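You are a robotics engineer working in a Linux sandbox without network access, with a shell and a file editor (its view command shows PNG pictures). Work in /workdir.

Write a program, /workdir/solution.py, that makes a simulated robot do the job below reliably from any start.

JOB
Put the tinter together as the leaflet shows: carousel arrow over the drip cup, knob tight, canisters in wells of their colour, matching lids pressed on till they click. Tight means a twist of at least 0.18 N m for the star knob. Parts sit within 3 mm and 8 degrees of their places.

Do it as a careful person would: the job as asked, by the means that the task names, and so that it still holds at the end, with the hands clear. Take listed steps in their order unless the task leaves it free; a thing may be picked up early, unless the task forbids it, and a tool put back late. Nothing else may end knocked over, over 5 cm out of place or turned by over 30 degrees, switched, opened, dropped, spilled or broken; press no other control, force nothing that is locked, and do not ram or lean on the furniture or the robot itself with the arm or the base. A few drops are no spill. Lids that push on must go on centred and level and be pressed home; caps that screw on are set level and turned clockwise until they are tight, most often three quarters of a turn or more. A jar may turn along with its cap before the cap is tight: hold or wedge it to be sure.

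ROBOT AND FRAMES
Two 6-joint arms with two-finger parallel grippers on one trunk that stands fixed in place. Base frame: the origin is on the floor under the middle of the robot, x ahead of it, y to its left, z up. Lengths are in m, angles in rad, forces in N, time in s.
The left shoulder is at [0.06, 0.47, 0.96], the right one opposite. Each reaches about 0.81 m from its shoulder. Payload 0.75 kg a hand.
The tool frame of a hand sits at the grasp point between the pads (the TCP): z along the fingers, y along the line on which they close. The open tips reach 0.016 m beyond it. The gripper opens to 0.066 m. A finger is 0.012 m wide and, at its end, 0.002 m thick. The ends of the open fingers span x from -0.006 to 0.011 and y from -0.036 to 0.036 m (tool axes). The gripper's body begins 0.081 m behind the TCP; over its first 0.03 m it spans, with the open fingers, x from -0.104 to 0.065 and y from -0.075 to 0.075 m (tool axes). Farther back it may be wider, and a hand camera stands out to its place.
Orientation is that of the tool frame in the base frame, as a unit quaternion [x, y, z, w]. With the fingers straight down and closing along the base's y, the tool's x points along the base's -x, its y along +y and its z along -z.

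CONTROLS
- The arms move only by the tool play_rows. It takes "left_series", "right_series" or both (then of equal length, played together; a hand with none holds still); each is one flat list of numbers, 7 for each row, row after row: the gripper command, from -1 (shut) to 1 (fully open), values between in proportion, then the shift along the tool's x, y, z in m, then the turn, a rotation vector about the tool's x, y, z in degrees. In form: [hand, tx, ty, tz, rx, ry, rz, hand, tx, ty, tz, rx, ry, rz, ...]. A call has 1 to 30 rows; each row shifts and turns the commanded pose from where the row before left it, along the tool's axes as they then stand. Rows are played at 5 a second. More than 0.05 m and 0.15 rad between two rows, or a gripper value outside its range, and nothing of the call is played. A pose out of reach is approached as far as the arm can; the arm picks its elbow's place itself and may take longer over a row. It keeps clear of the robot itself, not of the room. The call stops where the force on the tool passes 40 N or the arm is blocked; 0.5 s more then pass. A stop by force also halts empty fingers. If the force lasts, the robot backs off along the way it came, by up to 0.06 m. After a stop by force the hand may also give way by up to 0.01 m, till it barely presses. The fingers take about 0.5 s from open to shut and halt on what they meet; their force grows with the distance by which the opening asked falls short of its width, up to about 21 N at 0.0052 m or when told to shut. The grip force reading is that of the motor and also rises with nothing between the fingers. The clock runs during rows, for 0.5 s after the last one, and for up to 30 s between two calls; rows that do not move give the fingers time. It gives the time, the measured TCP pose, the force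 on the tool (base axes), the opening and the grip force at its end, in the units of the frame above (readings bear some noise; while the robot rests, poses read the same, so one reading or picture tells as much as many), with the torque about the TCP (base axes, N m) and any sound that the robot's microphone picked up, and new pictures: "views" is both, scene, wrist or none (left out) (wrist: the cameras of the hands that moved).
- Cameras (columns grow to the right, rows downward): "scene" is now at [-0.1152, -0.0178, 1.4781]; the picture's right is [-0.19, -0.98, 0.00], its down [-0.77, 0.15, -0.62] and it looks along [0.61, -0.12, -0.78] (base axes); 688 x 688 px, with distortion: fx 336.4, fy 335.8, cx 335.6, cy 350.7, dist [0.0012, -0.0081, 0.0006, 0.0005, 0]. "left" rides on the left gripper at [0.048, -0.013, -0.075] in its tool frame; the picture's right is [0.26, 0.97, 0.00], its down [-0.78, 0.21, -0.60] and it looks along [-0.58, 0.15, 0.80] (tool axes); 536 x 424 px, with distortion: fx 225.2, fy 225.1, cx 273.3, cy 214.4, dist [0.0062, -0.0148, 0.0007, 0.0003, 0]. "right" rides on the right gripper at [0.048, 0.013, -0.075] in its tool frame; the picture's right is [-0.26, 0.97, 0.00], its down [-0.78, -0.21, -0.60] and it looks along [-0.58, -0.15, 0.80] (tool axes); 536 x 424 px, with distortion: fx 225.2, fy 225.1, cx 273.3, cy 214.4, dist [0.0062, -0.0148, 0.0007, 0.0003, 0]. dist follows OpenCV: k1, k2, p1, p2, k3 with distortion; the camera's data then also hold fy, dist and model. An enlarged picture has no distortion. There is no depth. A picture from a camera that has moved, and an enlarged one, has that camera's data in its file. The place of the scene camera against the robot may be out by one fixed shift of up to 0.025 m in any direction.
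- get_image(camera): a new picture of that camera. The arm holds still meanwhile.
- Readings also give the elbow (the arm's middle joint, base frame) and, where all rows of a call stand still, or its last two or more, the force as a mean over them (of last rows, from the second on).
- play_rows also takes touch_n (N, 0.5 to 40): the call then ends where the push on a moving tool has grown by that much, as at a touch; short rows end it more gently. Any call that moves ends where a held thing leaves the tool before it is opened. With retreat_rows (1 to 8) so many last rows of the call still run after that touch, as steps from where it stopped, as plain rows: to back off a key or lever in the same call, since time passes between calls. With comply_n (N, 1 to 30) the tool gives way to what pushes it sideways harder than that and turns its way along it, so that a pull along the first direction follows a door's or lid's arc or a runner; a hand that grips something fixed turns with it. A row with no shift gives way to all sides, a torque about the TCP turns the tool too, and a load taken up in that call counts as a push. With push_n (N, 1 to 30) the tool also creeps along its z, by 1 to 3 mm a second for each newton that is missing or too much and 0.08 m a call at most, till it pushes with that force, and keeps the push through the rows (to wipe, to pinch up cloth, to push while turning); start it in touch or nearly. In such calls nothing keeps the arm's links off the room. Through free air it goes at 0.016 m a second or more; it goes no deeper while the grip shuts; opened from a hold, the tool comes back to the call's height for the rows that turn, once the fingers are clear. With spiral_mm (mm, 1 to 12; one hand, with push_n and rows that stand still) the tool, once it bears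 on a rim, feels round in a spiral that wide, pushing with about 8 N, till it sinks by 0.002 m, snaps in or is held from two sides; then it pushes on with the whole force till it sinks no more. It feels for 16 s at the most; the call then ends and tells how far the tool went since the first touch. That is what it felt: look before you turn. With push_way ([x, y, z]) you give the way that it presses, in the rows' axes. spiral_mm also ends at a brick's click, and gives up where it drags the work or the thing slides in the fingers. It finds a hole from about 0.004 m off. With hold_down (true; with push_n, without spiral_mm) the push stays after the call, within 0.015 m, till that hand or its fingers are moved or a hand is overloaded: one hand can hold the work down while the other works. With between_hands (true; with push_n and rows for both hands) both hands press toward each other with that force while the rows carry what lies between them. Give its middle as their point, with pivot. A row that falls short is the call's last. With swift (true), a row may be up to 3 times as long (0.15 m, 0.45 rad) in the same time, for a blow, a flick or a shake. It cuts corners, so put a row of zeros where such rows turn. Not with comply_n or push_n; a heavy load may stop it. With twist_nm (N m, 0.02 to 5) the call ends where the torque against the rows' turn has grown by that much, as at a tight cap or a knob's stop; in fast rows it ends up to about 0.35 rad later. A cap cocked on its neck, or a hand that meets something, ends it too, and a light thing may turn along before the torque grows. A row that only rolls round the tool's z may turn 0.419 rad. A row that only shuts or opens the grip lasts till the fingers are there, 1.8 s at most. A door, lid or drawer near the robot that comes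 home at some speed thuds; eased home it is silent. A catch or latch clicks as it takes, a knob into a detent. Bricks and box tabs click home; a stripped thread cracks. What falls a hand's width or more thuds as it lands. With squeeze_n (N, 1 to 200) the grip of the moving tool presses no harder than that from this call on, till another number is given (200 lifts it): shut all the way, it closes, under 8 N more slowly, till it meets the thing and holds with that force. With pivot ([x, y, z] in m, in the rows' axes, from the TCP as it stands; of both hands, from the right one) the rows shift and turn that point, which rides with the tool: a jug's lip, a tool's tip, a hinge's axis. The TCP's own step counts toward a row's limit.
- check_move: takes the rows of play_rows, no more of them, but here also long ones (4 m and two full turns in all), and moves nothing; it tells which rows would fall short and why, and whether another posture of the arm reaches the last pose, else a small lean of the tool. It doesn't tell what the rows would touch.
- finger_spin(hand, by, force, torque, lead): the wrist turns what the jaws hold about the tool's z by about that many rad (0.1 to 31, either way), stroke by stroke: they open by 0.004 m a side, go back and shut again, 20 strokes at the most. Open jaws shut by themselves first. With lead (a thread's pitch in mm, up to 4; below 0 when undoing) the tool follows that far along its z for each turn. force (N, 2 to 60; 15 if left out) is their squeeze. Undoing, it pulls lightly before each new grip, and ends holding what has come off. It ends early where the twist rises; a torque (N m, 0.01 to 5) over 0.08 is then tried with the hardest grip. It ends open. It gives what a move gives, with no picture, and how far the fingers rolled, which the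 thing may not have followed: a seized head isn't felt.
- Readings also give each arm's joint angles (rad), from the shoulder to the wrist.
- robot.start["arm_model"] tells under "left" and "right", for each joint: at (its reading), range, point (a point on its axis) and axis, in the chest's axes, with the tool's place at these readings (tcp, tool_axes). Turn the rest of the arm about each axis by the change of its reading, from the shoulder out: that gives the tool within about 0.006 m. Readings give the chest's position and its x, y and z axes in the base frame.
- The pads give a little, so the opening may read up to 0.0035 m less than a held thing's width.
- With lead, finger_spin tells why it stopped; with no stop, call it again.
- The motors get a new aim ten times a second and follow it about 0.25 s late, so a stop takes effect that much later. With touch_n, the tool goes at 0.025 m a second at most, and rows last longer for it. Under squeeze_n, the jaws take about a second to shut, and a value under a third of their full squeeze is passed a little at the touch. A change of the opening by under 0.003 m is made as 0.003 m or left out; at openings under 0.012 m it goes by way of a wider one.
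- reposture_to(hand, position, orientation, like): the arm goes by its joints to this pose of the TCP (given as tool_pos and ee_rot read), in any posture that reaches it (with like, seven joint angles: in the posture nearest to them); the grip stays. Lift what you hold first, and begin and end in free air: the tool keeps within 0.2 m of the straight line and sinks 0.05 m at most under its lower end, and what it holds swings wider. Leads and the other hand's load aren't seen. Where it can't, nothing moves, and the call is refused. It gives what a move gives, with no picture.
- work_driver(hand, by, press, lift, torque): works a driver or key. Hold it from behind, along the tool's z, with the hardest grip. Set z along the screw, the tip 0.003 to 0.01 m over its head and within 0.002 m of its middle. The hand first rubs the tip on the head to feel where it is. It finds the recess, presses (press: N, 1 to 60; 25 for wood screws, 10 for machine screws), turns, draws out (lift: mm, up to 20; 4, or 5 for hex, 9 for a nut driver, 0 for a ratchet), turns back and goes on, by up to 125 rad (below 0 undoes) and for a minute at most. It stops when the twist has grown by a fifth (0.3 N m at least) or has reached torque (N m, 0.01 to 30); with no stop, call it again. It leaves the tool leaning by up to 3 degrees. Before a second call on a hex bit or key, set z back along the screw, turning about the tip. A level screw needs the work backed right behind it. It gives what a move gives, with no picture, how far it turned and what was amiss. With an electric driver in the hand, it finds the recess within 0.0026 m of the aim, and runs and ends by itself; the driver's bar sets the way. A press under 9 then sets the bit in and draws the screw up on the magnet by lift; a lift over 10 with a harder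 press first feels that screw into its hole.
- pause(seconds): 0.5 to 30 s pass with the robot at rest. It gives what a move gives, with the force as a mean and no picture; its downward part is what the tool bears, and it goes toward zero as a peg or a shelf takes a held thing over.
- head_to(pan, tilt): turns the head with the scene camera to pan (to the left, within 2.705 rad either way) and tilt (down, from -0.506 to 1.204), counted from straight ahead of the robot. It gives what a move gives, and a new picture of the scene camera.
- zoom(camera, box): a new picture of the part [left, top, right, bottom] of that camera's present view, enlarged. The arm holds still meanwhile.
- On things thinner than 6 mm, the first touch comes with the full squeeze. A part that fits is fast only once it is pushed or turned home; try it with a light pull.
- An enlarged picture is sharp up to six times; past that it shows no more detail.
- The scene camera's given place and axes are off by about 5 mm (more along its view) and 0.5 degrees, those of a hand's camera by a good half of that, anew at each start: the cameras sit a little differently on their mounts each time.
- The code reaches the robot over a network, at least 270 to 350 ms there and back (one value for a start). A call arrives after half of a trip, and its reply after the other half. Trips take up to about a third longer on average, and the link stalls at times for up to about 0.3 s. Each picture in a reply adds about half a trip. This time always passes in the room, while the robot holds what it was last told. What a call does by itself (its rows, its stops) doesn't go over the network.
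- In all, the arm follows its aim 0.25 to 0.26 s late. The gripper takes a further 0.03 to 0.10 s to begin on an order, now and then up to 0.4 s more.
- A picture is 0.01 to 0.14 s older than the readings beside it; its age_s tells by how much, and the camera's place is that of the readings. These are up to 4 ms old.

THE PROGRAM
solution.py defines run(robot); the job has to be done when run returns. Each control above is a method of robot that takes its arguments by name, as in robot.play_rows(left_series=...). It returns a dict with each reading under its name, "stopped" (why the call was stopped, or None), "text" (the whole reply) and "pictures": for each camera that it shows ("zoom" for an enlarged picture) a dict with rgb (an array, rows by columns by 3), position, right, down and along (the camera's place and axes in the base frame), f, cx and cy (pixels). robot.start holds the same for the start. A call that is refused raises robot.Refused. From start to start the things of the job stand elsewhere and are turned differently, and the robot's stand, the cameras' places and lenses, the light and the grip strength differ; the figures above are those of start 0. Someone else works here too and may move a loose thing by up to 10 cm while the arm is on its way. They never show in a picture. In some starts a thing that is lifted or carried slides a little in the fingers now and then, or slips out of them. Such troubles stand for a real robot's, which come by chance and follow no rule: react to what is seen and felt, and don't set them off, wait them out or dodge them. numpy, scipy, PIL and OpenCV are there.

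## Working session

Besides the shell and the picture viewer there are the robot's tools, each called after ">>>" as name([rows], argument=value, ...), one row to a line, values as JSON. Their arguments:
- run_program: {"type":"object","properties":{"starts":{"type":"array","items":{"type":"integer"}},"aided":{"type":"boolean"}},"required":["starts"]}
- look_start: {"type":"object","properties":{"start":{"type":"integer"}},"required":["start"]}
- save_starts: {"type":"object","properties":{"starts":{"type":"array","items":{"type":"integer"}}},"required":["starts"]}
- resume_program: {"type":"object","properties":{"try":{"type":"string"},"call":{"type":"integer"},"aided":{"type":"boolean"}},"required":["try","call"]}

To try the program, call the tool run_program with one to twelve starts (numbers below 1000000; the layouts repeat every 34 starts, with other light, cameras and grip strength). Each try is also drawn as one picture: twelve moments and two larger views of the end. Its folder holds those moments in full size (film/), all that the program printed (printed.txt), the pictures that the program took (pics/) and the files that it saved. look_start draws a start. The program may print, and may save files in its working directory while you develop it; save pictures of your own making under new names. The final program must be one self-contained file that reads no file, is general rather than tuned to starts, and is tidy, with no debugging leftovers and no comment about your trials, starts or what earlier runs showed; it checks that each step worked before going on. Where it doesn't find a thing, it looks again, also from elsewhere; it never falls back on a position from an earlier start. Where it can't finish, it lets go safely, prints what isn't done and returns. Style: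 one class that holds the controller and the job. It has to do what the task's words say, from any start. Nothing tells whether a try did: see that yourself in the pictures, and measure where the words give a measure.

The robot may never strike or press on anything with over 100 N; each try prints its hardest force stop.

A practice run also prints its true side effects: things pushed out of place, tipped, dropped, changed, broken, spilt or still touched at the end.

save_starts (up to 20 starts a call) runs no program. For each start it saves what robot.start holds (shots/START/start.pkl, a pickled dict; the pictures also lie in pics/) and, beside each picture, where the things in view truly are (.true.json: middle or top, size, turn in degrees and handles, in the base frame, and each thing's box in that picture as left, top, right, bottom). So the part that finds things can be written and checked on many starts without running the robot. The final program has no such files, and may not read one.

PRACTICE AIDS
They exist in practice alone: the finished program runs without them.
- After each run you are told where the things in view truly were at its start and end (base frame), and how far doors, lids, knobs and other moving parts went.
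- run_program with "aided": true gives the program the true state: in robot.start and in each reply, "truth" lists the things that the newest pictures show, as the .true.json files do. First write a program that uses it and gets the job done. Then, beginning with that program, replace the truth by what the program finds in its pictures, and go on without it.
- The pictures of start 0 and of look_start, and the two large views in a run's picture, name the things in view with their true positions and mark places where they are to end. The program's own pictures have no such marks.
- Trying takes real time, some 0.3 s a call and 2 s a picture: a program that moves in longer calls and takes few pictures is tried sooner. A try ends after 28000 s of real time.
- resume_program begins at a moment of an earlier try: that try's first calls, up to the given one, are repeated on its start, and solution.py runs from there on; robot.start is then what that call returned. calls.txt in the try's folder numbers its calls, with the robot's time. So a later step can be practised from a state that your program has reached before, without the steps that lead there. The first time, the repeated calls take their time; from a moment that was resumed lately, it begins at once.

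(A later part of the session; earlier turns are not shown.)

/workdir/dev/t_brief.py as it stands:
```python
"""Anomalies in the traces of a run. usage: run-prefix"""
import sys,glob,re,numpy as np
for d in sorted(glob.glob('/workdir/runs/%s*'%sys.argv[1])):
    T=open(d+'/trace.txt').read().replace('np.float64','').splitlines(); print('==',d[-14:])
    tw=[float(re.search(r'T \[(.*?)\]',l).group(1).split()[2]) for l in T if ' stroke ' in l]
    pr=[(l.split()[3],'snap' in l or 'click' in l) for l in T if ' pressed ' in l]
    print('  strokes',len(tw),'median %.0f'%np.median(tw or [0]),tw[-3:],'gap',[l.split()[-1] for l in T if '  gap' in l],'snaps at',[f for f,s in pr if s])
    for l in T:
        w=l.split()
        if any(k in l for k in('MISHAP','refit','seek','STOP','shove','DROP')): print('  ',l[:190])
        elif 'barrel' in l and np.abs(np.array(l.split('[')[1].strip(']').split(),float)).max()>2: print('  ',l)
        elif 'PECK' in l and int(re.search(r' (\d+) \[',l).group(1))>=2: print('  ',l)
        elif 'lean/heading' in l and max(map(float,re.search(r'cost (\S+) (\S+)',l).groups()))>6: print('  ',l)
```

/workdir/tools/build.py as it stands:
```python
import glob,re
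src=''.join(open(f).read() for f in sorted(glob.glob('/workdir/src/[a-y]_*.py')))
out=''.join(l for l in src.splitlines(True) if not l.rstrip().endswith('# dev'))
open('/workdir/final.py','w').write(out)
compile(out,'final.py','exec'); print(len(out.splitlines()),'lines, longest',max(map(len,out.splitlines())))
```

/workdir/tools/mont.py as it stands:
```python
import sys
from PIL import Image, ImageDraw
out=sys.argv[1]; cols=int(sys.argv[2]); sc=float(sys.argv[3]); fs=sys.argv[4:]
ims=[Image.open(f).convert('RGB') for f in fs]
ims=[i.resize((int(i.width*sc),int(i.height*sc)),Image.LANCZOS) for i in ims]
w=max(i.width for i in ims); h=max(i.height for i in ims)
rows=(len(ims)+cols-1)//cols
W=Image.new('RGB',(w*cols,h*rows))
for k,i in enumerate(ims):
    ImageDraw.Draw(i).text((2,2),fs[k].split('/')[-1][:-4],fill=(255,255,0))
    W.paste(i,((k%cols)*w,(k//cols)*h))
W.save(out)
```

View /workdir/runs/045_start271/film.png

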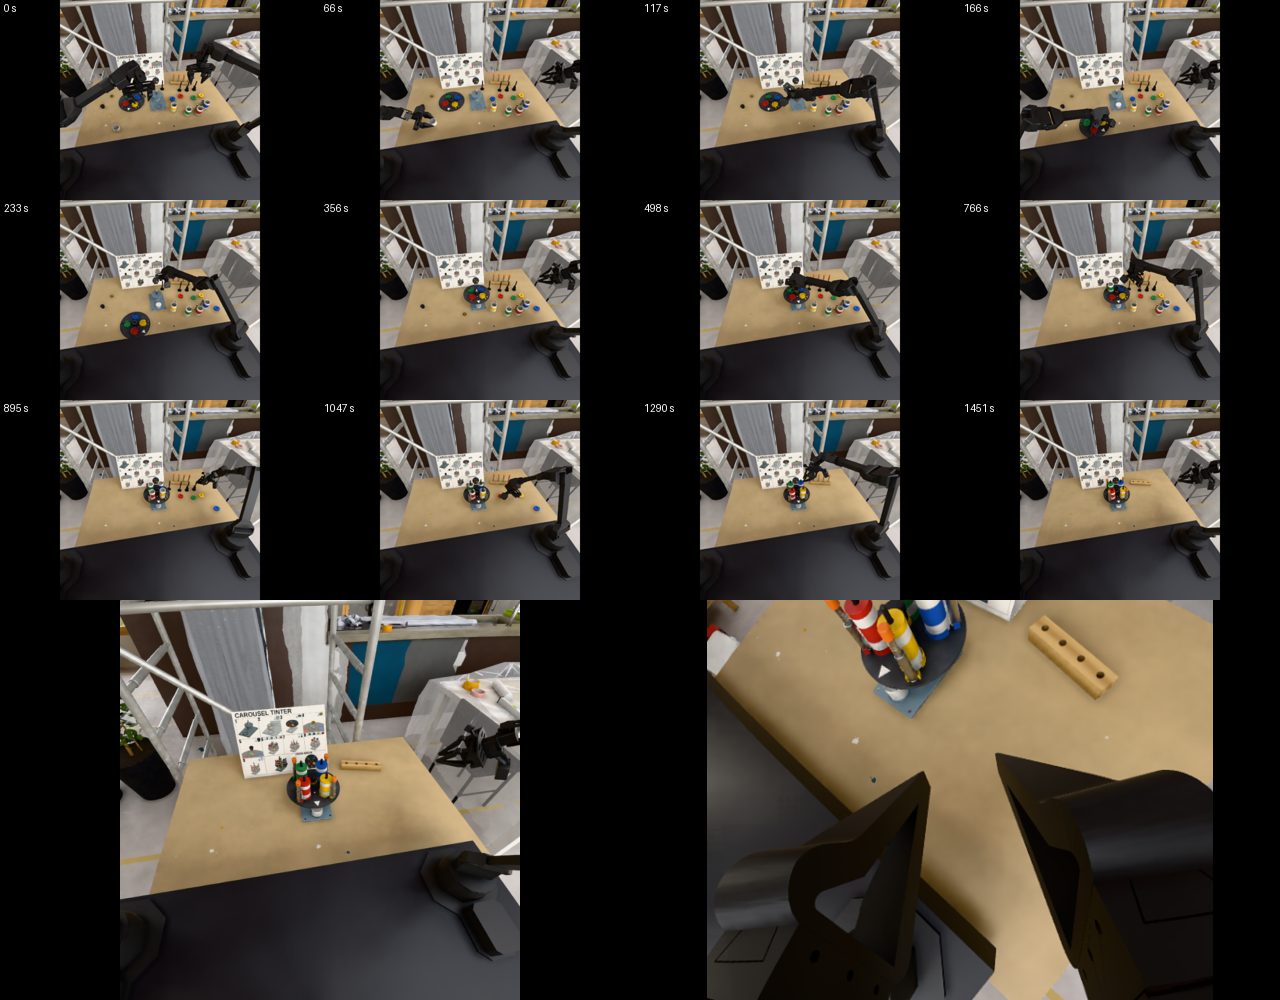

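```bash
cd /workdir && python dev/t_brief.py 045; ls runs/045_start271 | grep -v -e look_ -e state_ ; tail -22 runs/045_start271/trace.txt
```

```text
== s/045_start260
  strokes 25 median 8 [7.0, 41.0, 33.0] gap ['0.00'] snaps at ['44', '25', '44', '25']
   103 t159   PECK carousel 36.00 2 [-0.5 0.4 29.3]
   343 t620   refit blue canister 0.00 0.10 [-10.0 -4.4 0.0 0.0 0.0 2577.4]
   343 t620 MISHAP the blue canister is not where it was
   349 t626   seek blue canister ((0.55), [0.317, -0.362, 0.74], (1.0))
   542 t916   refit green lid 0.57 0.55 [0.0 -0.0 0.0 0.0 0.0 -41.8]
   569 t954   PECK green lid 2.60 2 [0.4 -0.9 2.6]
   573 t960   PECK green lid 2.60 3 [1.0 -0.2 2.6]
   577 t965   PECK green lid 2.60 4 [0.8 -0.1 2.7]
   581 t971   PECK green lid 2.60 5 [-0.1 0.4 2.6]
   585 t976   PECK green lid 2.60 6 [-0.0 0.2 2.5]
   589 t982   PECK green lid 2.60 7 [-0.3 0.3 2.6]
   593 t988   PECK green lid 2.60 8 [0.7 0.1 2.6]
   597 t993   PECK green lid 2.60 9 [1.2 -0.1 2.6]
   601 t998   PECK green lid 2.60 10 [0.5 -0.7 1.0]
== s/045_start262
  strokes 28 median 9 [9.0, 43.0, 42.0] gap ['0.00'] snaps at ['25', '44', '34', '25']
   484 t858   PECK stirrer 70.00 2 [0.1 -0.4 64.3]
   548 t958   refit green lid 0.58 0.54 [-0.1 -0.0 0.0 0.0 0.0 132.8]
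   550 t961   refit green lid 0.60 0.59 [-0.0 -0.0 0.0 0.0 0.0 -39.3]
   658 t1134   PECK blue lid 2.60 2 [-0.0 0.1 0.2]
== s/045_start263
  strokes 19 median 8 [6.0, 55.0, 34.0] gap ['0.00'] snaps at ['25', '34', '34', '34']
   136 t221   refit spacer 0.59 0.62 [0.0 -0.0 0.0 0.0 0.0 -14.1]
   159 t254   refit spacer 0.55 0.47 [0.1 -0.3 0.0 0.0 0.0 19.1]
   161 t256   refit spacer 0.32 0.33 [0.0 0.1 0.0 0.0 0.0 -18.0]
   658 t1126   PECK blue lid 2.60 2 [1.1 -0.2 3.8]
   662 t1132   PECK blue lid 2.60 3 [0.7 -1.6 4.0]
   666 t1138   PECK blue lid 2.60 4 [-0.2 -0.4 0.5]
   722 t1231 plunger right lean/heading [40.0 50.0] 0.00 cost 1.45 6.02 final
   785 t1328   refit plunger 0.50 0.92 [-0.7 0.2 0.0 0.0 0.0 -13.7]
== s/045_start264
  strokes 28 median 6 [6.0, 44.0, 31.0] gap ['0.00'] snaps at ['34', '34', '34', '34']
   46 t81   refit yellow canister 0.02 0.05 [1.9 8.4 0.0 0.0 0.0 640.6]
   46 t81 MISHAP the yellow canister is not where it was
   52 t88   seek yellow canister ((0.58), [0.484, -0.118, 0.74], (1.0))
   560 t938   refit green lid 0.59 0.58 [-0.0 -0.1 0.0 0.0 0.0 -5.0]
== s/045_start269
  strokes 32 median 8 [8.0, 37.0, 48.0] gap ['0.00'] snaps at ['25', '25', '34', '25']
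   124 t200   PECK carousel 36.00 2 [-1.1 0.4 27.7]
   140 t223   refit spacer 0.58 0.57 [-0.0 -0.0 0.0 0.0 0.0 17.9]
   142 t225   refit spacer 0.59 0.56 [-0.0 -0.0 0.0 0.0 0.0 31.6]
   172 t271   refit knob 0.43 0.96 [0.6 -0.6 0.0 0.0 0.0 283.2]
   596 t1013   refit green lid 0.59 0.61 [-0.1 0.0 0.0 0.0 0.0 -58.4]
== s/045_start270
  strokes 32 median 7 [8.0, 35.0, 34.0] gap ['0.00'] snaps at ['25', '44', '34', '25']
   144 t228   refit knob 0.00 0.00 [-3.8 5.8 0.0 0.0 0.0 -242.2]
   144 t228 MISHAP the knob is not where it was
   150 t234   seek knob ((0.41), [0.663, 0.532, 0.74], (1.0))
   571 t987   refit green lid 0.53 0.52 [0.0 -0.0 0.0 0.0 0.0 79.9]
   680 t1163   PECK blue lid 2.60 2 [1.7 0.3 2.5]
   684 t1169   PECK blue lid 2.60 3 [0.9 -0.2 2.2]
   688 t1175   PECK blue lid 2.60 4 [-0.1 1.2 -0.2]
   736 t1254   PECK yellow lid 2.60 2 [1.1 0.3 2.2]
   740 t1260   PECK yellow lid 2.60 3 [0.2 0.6 2.1]
   890 t1493   PECK plunger 55.00 2 [0.1 -0.5 47.7]
== s/045_start271
  strokes 19 median 9 [8.0, 49.0, 37.0] gap ['0.00'] snaps at ['44', '34', '34', '25']
calls.txt
film
film.png
log.pkl
looks.pkl
pics
printed.txt
solution.py
survey_6.jpg
survey_885.jpg
trace.txt
885 t1449   survey green canister 44 0.68 0.35 True
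885 t1449   survey red canister 62 0.61 0.41 True
885 t1449   survey blue canister 30 0.77 0.40 True
885 t1449   survey yellow canister 75 0.63 0.44 True
885 t1449   survey green lid 51 0.53 0.40 True
885 t1449   survey red lid 37 0.54 0.42 True
885 t1449   survey blue lid 47 0.60 0.46 True
885 t1449   survey yellow lid 44 0.66 0.51 True
885 t1449   survey cup 34 0.47 0.39 True
885 t1449   survey stirrer 15 0.13 0.02 True
885 t1449   survey stirrer 16 0.31 0.03 True
885 t1449   survey stirrer 14 0.57 0.08 True
885 t1449   survey stirrer 15 1.00 0.20 True
885 t1449   survey plunger 25 0.96 0.60 True
885 t1449   survey plunger 23 0.96 0.67 True
885 t1449   survey plunger 26 0.85 0.59 True
885 t1449   survey plunger 25 0.76 0.53 True
885 t1449   survey knob 16 0.25 0.10 True
885 t1449   survey spacer 14 0.71 0.26 True
885 t1449   survey rack 71 0.48 0.00 False
885 t1449   survey trunk 29 0.10 0.06 False
885 t1449 == checkpoint 99
```

```bash
cd /workdir && python tools/mont.py /tmp/m.png 2 1 $(ls runs/045_start271/pics/*zoom.png | sort -t/ -k4 -n | tail -3 | head -1) $(ls runs/045_start260/pics/*zoom.png | sort -t/ -k4 -n | tail -3 | head -1); sed -n '/^56[0-9] /,/^60[5-9] /p' runs/045_start260/trace.txt | grep -v '    look' | cut -c1-150 | head -40
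```

```text
561 t943   PECK green lid 2.60 0 [1.2 -0.6 2.5]
563 t945   above 2.60 [-0.6 1.3 4.0] [-0.8 0.4 0.0]
565 t948   PECK green lid 2.60 1 [1.1 -1.3 2.7]
567 t951   above 2.60 [-1.5 1.3 5.0] [-1.3 0.9 0.0]
569 t954   PECK green lid 2.60 2 [0.4 -0.9 2.6]
571 t956   above 2.60 [1.3 0.2 11.1] [-1.4 1.2 0.0]
573 t960   PECK green lid 2.60 3 [1.0 -0.2 2.6]
575 t962   above 2.60 [-0.6 0.7 7.0] [-1.6 1.2 0.0]
577 t965   PECK green lid 2.60 4 [0.8 -0.1 2.7]
579 t967   above 2.60 [-0.1 1.8 8.1] [-1.7 1.2 0.0]
581 t971   PECK green lid 2.60 5 [-0.1 0.4 2.6]
583 t973   above 2.60 [-1.5 1.2 7.1] [-2.0 0.9 0.0]
585 t976   PECK green lid 2.60 6 [-0.0 0.2 2.5]
587 t979   above 2.60 [-1.2 1.7 7.9] [-2.3 0.6 0.0]
589 t982   PECK green lid 2.60 7 [-0.3 0.3 2.6]
591 t984   above 2.60 [-0.7 0.6 8.9] [-2.3 0.3 0.0]
593 t988   PECK green lid 2.60 8 [0.7 0.1 2.6]
595 t990   above 2.60 [0.2 0.7 9.2] [-2.4 0.2 0.0]
597 t993   PECK green lid 2.60 9 [1.2 -0.1 2.6]
599 t995   above 2.60 [-1.5 1.0 6.7] [-2.6 0.1 0.0]
601 t998   PECK green lid 2.60 10 [0.5 -0.7 1.0]
603 t1001   seen [-0.2 0.5 0.5 3.4 -2.1 -1.5]
```

View /tmp/m.png

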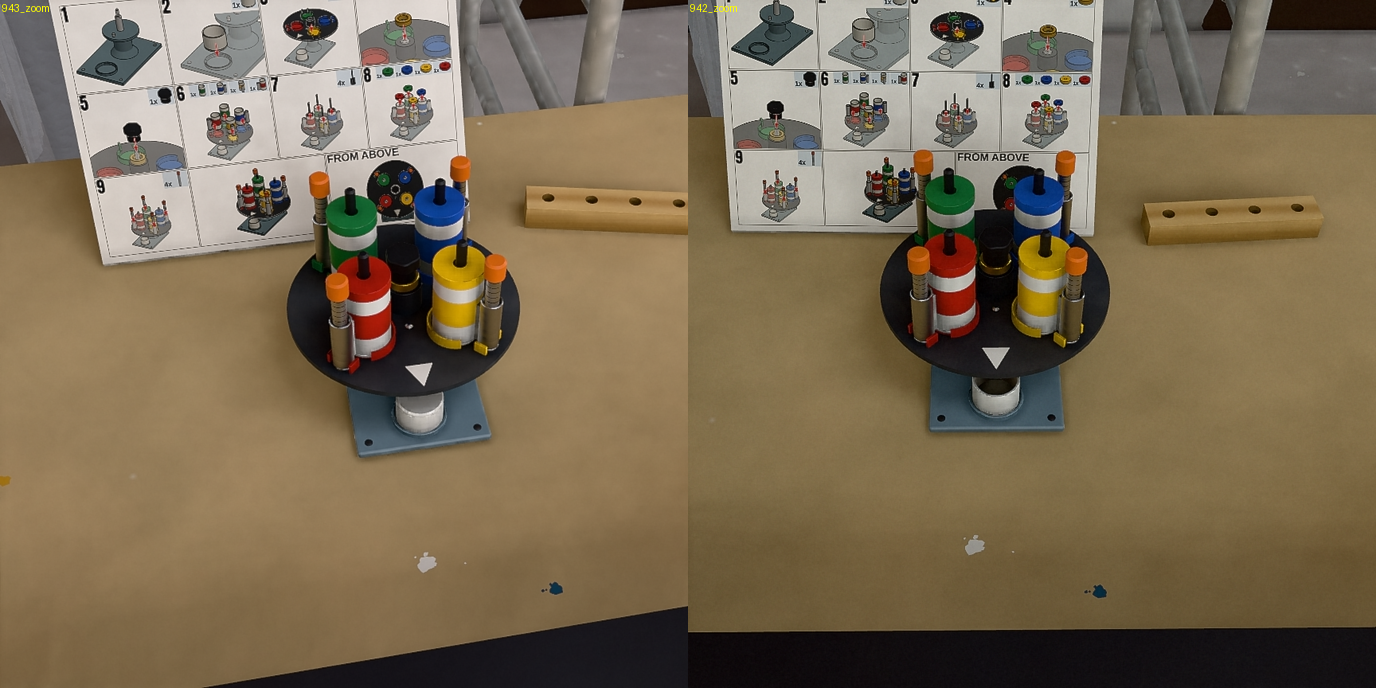

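```bash
cd /workdir && cat > tools/lint.py <<'E'
import ast,sys,re,builtins,collections
src=open('/workdir/final.py').read(); tree=ast.parse(src)
loads=collections.Counter(n.id for n in ast.walk(tree) if isinstance(n,ast.Name) and isinstance(n.ctx,ast.Load))
attrs=collections.Counter(n.attr for n in ast.walk(tree) if isinstance(n,ast.Attribute) and isinstance(n.ctx,ast.Load))
top=set()
for n in tree.body:
    if isinstance(n,(ast.FunctionDef,ast.ClassDef)): top.add(n.name)
    elif isinstance(n,(ast.Import,ast.ImportFrom)): top|={a.asname or a.name for a in n.names}
    else: top|={m.id for m in ast.walk(n) if isinstance(m,ast.Name) and isinstance(m.ctx,ast.Store)}
print('unused top',[t for t in top if not loads[t]])
for c in tree.body:
    if isinstance(c,ast.ClassDef):
        ms={m.name for m in c.body if isinstance(m,ast.FunctionDef)}
        print('unused methods',[m for m in ms if not attrs[m]])
        sa={n.attr for n in ast.walk(c) if isinstance(n,ast.Attribute) and isinstance(n.value,ast.Name) and n.value.id=='self' and isinstance(n.ctx,ast.Store)}
        print('undefined self',{n.attr for n in ast.walk(c) if isinstance(n,ast.Attribute) and isinstance(n.value,ast.Name) and n.value.id=='self'}-ms-sa)
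print('unread attrs',{n.attr for n in ast.walk(tree) if isinstance(n,ast.Attribute) and isinstance(n.ctx,ast.Store) and not attrs[n.attr]},
      {k.arg for n in ast.walk(tree) if isinstance(n,ast.Call) and getattr(n.func,'id','')=='Record' for k in n.keywords if k.arg and not attrs[k.arg]})
fs=[n for n in tree.body if isinstance(n,ast.FunctionDef)]+[m for c in tree.body if isinstance(c,ast.ClassDef) for m in c.body if isinstance(m,ast.FunctionDef)]
for f in fs:
    st={n.id for n in ast.walk(f) if isinstance(n,ast.Name) and isinstance(n.ctx,ast.Store)}|{a.arg for n in ast.walk(f) if isinstance(n,ast.arguments) for a in n.args+[x for x in (n.vararg,n.kwarg) if x]}|{n.name for n in ast.walk(f) if isinstance(n,(ast.FunctionDef,ast.ExceptHandler)) and n is not f and n.name}
    ld={n.id for n in ast.walk(f) if isinstance(n,ast.Name) and isinstance(n.ctx,ast.Load)}
    if st-ld-{'_'}: print('unused in',f.name,st-ld-{'_'})
    if ld-st-top-set(dir(builtins)): print('UNDEFINED in',f.name,ld-st-top-set(dir(builtins)))
    if st&top: print('shadows in',f.name,st&top)
L=src.splitlines(); print({w:sum(len(l)>w for l in L) for w in (100,110,120,130)})
print('no docstring',[f.name for f in fs if not ast.get_docstring(f) and len(f.body)>2])
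E
python tools/build.py && python tools/lint.py
```

```text
2007 lines, longest 145
unused top ['_', 'run']
unused methods ['__init__']
undefined self set()
unread attrs set() {'token'}
shadows in spread {'x', 'y', 'z'}
UNDEFINED in lathe {'gap', 'at'}
shadows in prism {'shade', 'paint'}
shadows in block {'paint'}
shadows in shape {'outline', 'paint', 'r', 'z', 'shade', '_', 'kind'}
shadows in carousel_solids {'paint'}
shadows in canister_solids {'paint'}
shadows in body {'name'}
shadows in cast_on_shape {'x', 'y', 'r', 'a'}
shadows in cast {'paint'}
shadows in outline {'r', 'z'}
shadows in visible_edges {'sides'}
shadows in some {'name'}
shadows in edge_scores {'k'}
shadows in match_edges {'k'}
shadows in fit {'k'}
shadows in find_mount {'_', 'name'}
shadows in table_spots {'x', 'y'}
shadows in swatches {'nearest'}
shadows in likely_poses {'x', 'y', 'name', 'z'}
shadows in other_side_shows {'_'}
shadows in colour_support {'_'}
shadows in search_fallen {'name', 'kind'}
shadows in search {'name', 'kind'}
shadows in calibrate {'_'}
shadows in hand_points {'_'}
shadows in gaps_to {'x', 'y', 'z', '_'}
shadows in seat_on {'name', 'kind'}
shadows in finished_top {'name', 'paint'}
shadows in __init__ {'name'}
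shadows in read_tool {'name'}
UNDEFINED in glide {'pace', 'free', 'push'}
shadows in travel {'a'}
shadows in table_view {'y'}
shadows in named {'name'}
shadows in seek {'name'}
shadows in map_afresh {'_'}
shadows in check_map {'_', 'score'}
shadows in scout {'name'}
shadows in free_spots {'z'}
shadows in moves {'_'}
shadows in plan {'_', 'name'}
shadows in plan_laying {'name'}
shadows in plan_shove {'_'}
shadows in take {'k'}
shadows in tighten {'_'}
shadows in press_home {'_'}
shadows in fitted {'name'}
shadows in done {'name'}
shadows in advance {'name'}
shadows in withdraw {'_'}
shadows in work_through {'_', 'name'}
shadows in undone {'name'}
shadows in assemble {'_', 'name'}
{100: 242, 110: 140, 120: 60, 130: 13}
no docstring ['carousel_solids', 'base_solids', '__init__', 'prepare']
```

```bash
cd /workdir && cp final.py /tmp/final_before_wrap.py && awk 'length>120 && !/# dev$/ {print FILENAME":"FNR":"length": "$0}' src/*.py | sed 's/^src\///' | cut -c1-200
```

```text
b_shapes.py:49:123:             lines += [outline[list(pair)] * MM for pair in {p for s in hull.simplices for p in combinations(sorted(s), 2)}]
b_shapes.py:74:123:         yield lathe((27, 6, paint, .7), (27, 17, paint, 1), (23.3, 17, paint, .7), (23.3, 6), at=at, gap=(angle, 42 * DEG))
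b_shapes.py:85:145:     yield lathe((26.7, 6, 'base', .65), (26.7, 12.7, 'base', 1.12), (23.2, 12.7, 'base', .65), (23.2, 8, 'base', 1), (0, 8), at=(RING_OFFSET, 0))
b_shapes.py:94:121:     yield lathe((0, 0, barrel, 1), (9.8, 0, barrel, 1), (9.8, 58, 'steel', 1), (6.9, 58, 'bore', 1), (6.9, 3, 'bore', 1),
b_shapes.py:102:136: LID = [(6.1, 3, .6), (9.1, 0, 1), (18.5, 0, .6), (19.8, 2.5, .6), (19.8, 6, .65), (24, 6, .7), (24, 16, 1), (6.1, 16, .4), (6.1, 3, .4)]
b_shapes.py:119:124:     'leaflet': shape(block([(x, y, z) for y in (-210, 210) for x, z in ((0, 0), (151, 264), (156, 261), (5, 0))], 'paper')),
b_shapes.py:161:125:     """A part on its side: the height of its foot and the way to its middle (mm), its axis' slope and its roll about that."""
b_shapes.py:169:121: FALLEN = {'cup': [lying(22.8, 16), flipped(32)], 'spacer': [lying(15, 4.5)], 'knob': [lying(12.3, 14, 8), flipped(27.4)],
b_shapes.py:170:127:           'canister': [lying(23, 37, roll=68.5), lying(23, 37, roll=-68.5), flipped(73.8)], 'lid': [lying(24, 8), flipped(16)],
c_vision.py:92:122:                 t, paint = cast_on_shape(thing.shape, carry(inverse(thing.pose), origin), ways[near] @ thing.pose[:3, :3])
c_vision.py:136:127:         local, tangents = outline(thing.shape, carry(inverse(thing.pose), eye), pitch * np.linalg.norm(middle) / view.focal[0])
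c_vision.py:226:129:     like = np.maximum(*(likeness(tones[:, 10:-2] - tones[:, 2:-10], change[:, None]) for change in (edges.change, edges.glossy)))
c_vision.py:253:121:             row[:, :6] = -np.einsum('ni,nij->nj', edges.normals, image_motion(view, camera, edges.points, camera[:3, 3]))
c_vision.py:281:122:     fingers = [body(name, aloft @ pose([0, side * width / 2, 0])) for name, side in (('finger', 1), ('other finger', -1))]
d_search.py:65:132:     free = cv2.resize(cv2.erode(np.uint8(owner < 0), None), bare.shape[::-1], interpolation=cv2.INTER_NEAREST) & table & ~view.blind
d_search.py:150:123:     """About 0 where the picture shows a body shaded as it stands on the map, and 1 where as it would be if turned over."""
d_search.py:152:131:     _, (this, that), owners = zip(*(cast([Record(pose=frame, shape=SHAPES[thing.name])], camera[:3, 3], rays(view, camera, pixels))
d_search.py:168:124:     """A copy of a standing body, fitted anew as one that may be some millimetres off and turned, or perched on its seat."""
d_search.py:212:131:         for frame in islice(likely_poses(view, camera, name, rest, HEADINGS[::2] if lies(rest) else [None], spots), 3 * count + 5):
d_search.py:214:122:             bodies, index, doubt = known + [thing], len(known), tumbled(thing) if lies(rest) else spread(3, 3, 0, 0, 0, 5)
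d_search.py:230:123:     spots = table_spots(0.007, (0.6, 0.86), (-0.25, 0.35)) if kind == 'leaflet' else table_spots(0.007 if large else 0.003)
d_search.py:262:121:     if (one.kind, other.kind) == ('plunger', 'rack') or lies(one.pose) and stands(other.pose) and one.name != other.name:
e_arm.py:46:125:     start, pitch = [link.sense * waist, upper - link.crook, fore - upper + link.crook], np.arccos(np.clip(rest[2, 2], -1, 1))
e_arm.py:80:123:     """How far the soft joints give under gravity and a downward load on the tool, and how far friction holds them back."""
e_arm.py:109:126:         points += [np.array([i, j, count - i - j]) @ triangle / count for i in range(count + 1) for j in range(count + 1 - i)]
e_arm.py:147:122:             apart += [np.max(local[near] @ normals.T - offsets, 1)[:, None] for normals, offsets, _ in thing.shape.prisms]
f_plan.py:10:131: STOCK = {'carousel': 1, 'base': 1, 'leaflet': 1, **{f'{paint} {kind}': 1 for kind in ('canister', 'lid') for paint in WELL_ANGLES},
f_plan.py:14:126:          *([(name.format(paint), paint + ' canister') for paint in WELL_ANGLES] for name in ('stirrer', '{} lid', 'plunger'))]
f_plan.py:66:124:                     cost += np.sum((7 * MM / gaps) ** 2) + ((slant - 30 * DEG) / (25 * DEG)) ** 2 + (roll / (15 * DEG)) ** 2
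f_plan.py:129:141:         bodies += [canister] + [body(name, canister.pose @ seat_on(canister, name).local) for name in ('stirrer', paint + ' lid', 'plunger')]
g_robot.py:98:124:         """Moves the tool through the goals on straight lines, by pace for each row. In free air it learns from the miss."""
g_robot.py:134:125:             reply = self.robot.reposture_to(hand=arm.name, position=tool[:3, 3].tolist(), like=np.insert(aim, 2, 0).tolist(),
g_robot.py:141:128:             reply = self.play(arm, [row for stop in path for row in self.rows_to(arm, self.aim_for(arm, stop, q - arm.joints))])
g_robot.py:160:128:             if postures and awkwardness(arm.link, nearest(postures, q)) < np.inf and np.abs(nearest(postures, q) - q).max() < 1:
g_robot.py:169:126:         """Goes to the joints of the goal in short swings, by way of raised places where that is needed to keep well clear."""
g_robot.py:175:124:             wanted = min(0.75 * room - MM + 0.25 * max(np.linalg.norm(step[:2]) + 0.1 * np.linalg.norm(step[3:]) - 0.025, 0)
g_robot.py:180:125:             return [q for a, b in zip(stops, stops[1:]) for q in np.linspace(a, b, int(np.abs(b - a).max() / pitch) + 2)[1:]]
g_robot.py:235:123:         """Adds the missing things of these names that the view shows, standing or fallen, except for doubted sightings."""
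g_robot.py:239:130:             sure = best_apart([thing for thing in found if thing.score > 0.4 or name not in self.last_seen], self.things, missing)
g_robot.py:245:132:                             if not any(np.allclose(thing.pose[:3, 2:], other.pose[:3, 2:], atol=[0.2, 0.004]) for other in doubted)]
g_robot.py:259:126:         scores = [thing.support * colour_support(view, camera, self.things, index) for index, thing in enumerate(self.things)]
g_robot.py:283:129:             self.things.append(body('rack', upright([*np.mean(places, 0), TABLE_Z], np.arctan2(along[1], along[0]) + np.pi / 2)))
g_robot.py:287:129:         """Looks for a missing thing with the hands' cameras: from over its last place first, then over the rest of the table."""
g_robot.py:292:124:             ways = [(way, arm) for arm in self.arms for way in grasps_at(arm, aloft, aloft.pose, 0, self.things, LEANS[3:])]
g_robot.py:316:127:         arm.mount = find_mount([view_of(self.robot.start['pictures'][arm.name]), self.picture(arm.name)], arm.mount, arm.width)
g_robot.py:356:138:             thing.missed |= is_watched(thing) and thing is not arm.held and not thing.excused and thing.seen > 30 and thing.support < 0.05
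h_job.py:21:133:         return [(arm, part, self.grasps(arm, part, part.pose, lift_for(part), self.things, LEANS if stands(part.pose) else ANY_LEAN))
h_job.py:41:125:             return [perch(seat_on(host, 'plunger')) for host in self.things if host.kind == 'canister' and host not in taken]
h_job.py:74:125:         """Moves that lay a fallen part down elsewhere, turned so that it can be stood up from there in one of these ways."""
h_job.py:79:129:             onward = min(best_pair(ways, ends[name], None)[0] for name, ways in self.places_for(part, stop, STEEP_LEANS).items())
h_job.py:87:131:         stops = (seat_at(upright(spot)) for room in (0.045, 0.025) for spot in self.free_spots(part, footprint(part) + room, near))
h_job.py:88:121:         return list(islice((move for stop in stops for move in self.moves(takes, self.places_for(part, stop), stop)), 5))
h_job.py:110:135:             return np.sum(np.maximum(reach - 0.48, 0) ** 3) / 0.04 + (np.sum(np.square(crowding)) + (0.12 - inland(places)) ** 2) / 0.1
h_job.py:125:133:                         cost, way, _ = best_pair(ways, grasps_at(arm, EMPTY_HAND, pose(end), LIFT, others, SHOVING_LEANS), 2 * np.pi)
h_job.py:153:125:                 costs = [grasps_at(arm, part, part.pose, LIFT, self.things + top)[:, 0].min(initial=99) for arm in self.arms]
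h_job.py:265:124:         likeliest place that is left, allowing for how far off the arm tends to land and for the way a rim has tipped it."""
h_job.py:274:125:             if self.glide(arm, over(mouth + 2 * MM, aside), over(mouth - 6 * MM, aside), pace=3 * MM, free=False)['stopped']:
h_job.py:384:126:         ways = [(way[0] + np.abs(way[3:] - arm.joints).sum(), arm, way) for arm, _, ways in self.takes([lid]) for way in ways]
h_job.py:447:128:         """After a mishap: puts back what the hand holds, or failing that sets it down where it is, and lifts the hand clear."""
h_job.py:465:121:         """Fits the parts of one step of the leaflet. After a mishap it maps the table anew and goes on with the next."""
```

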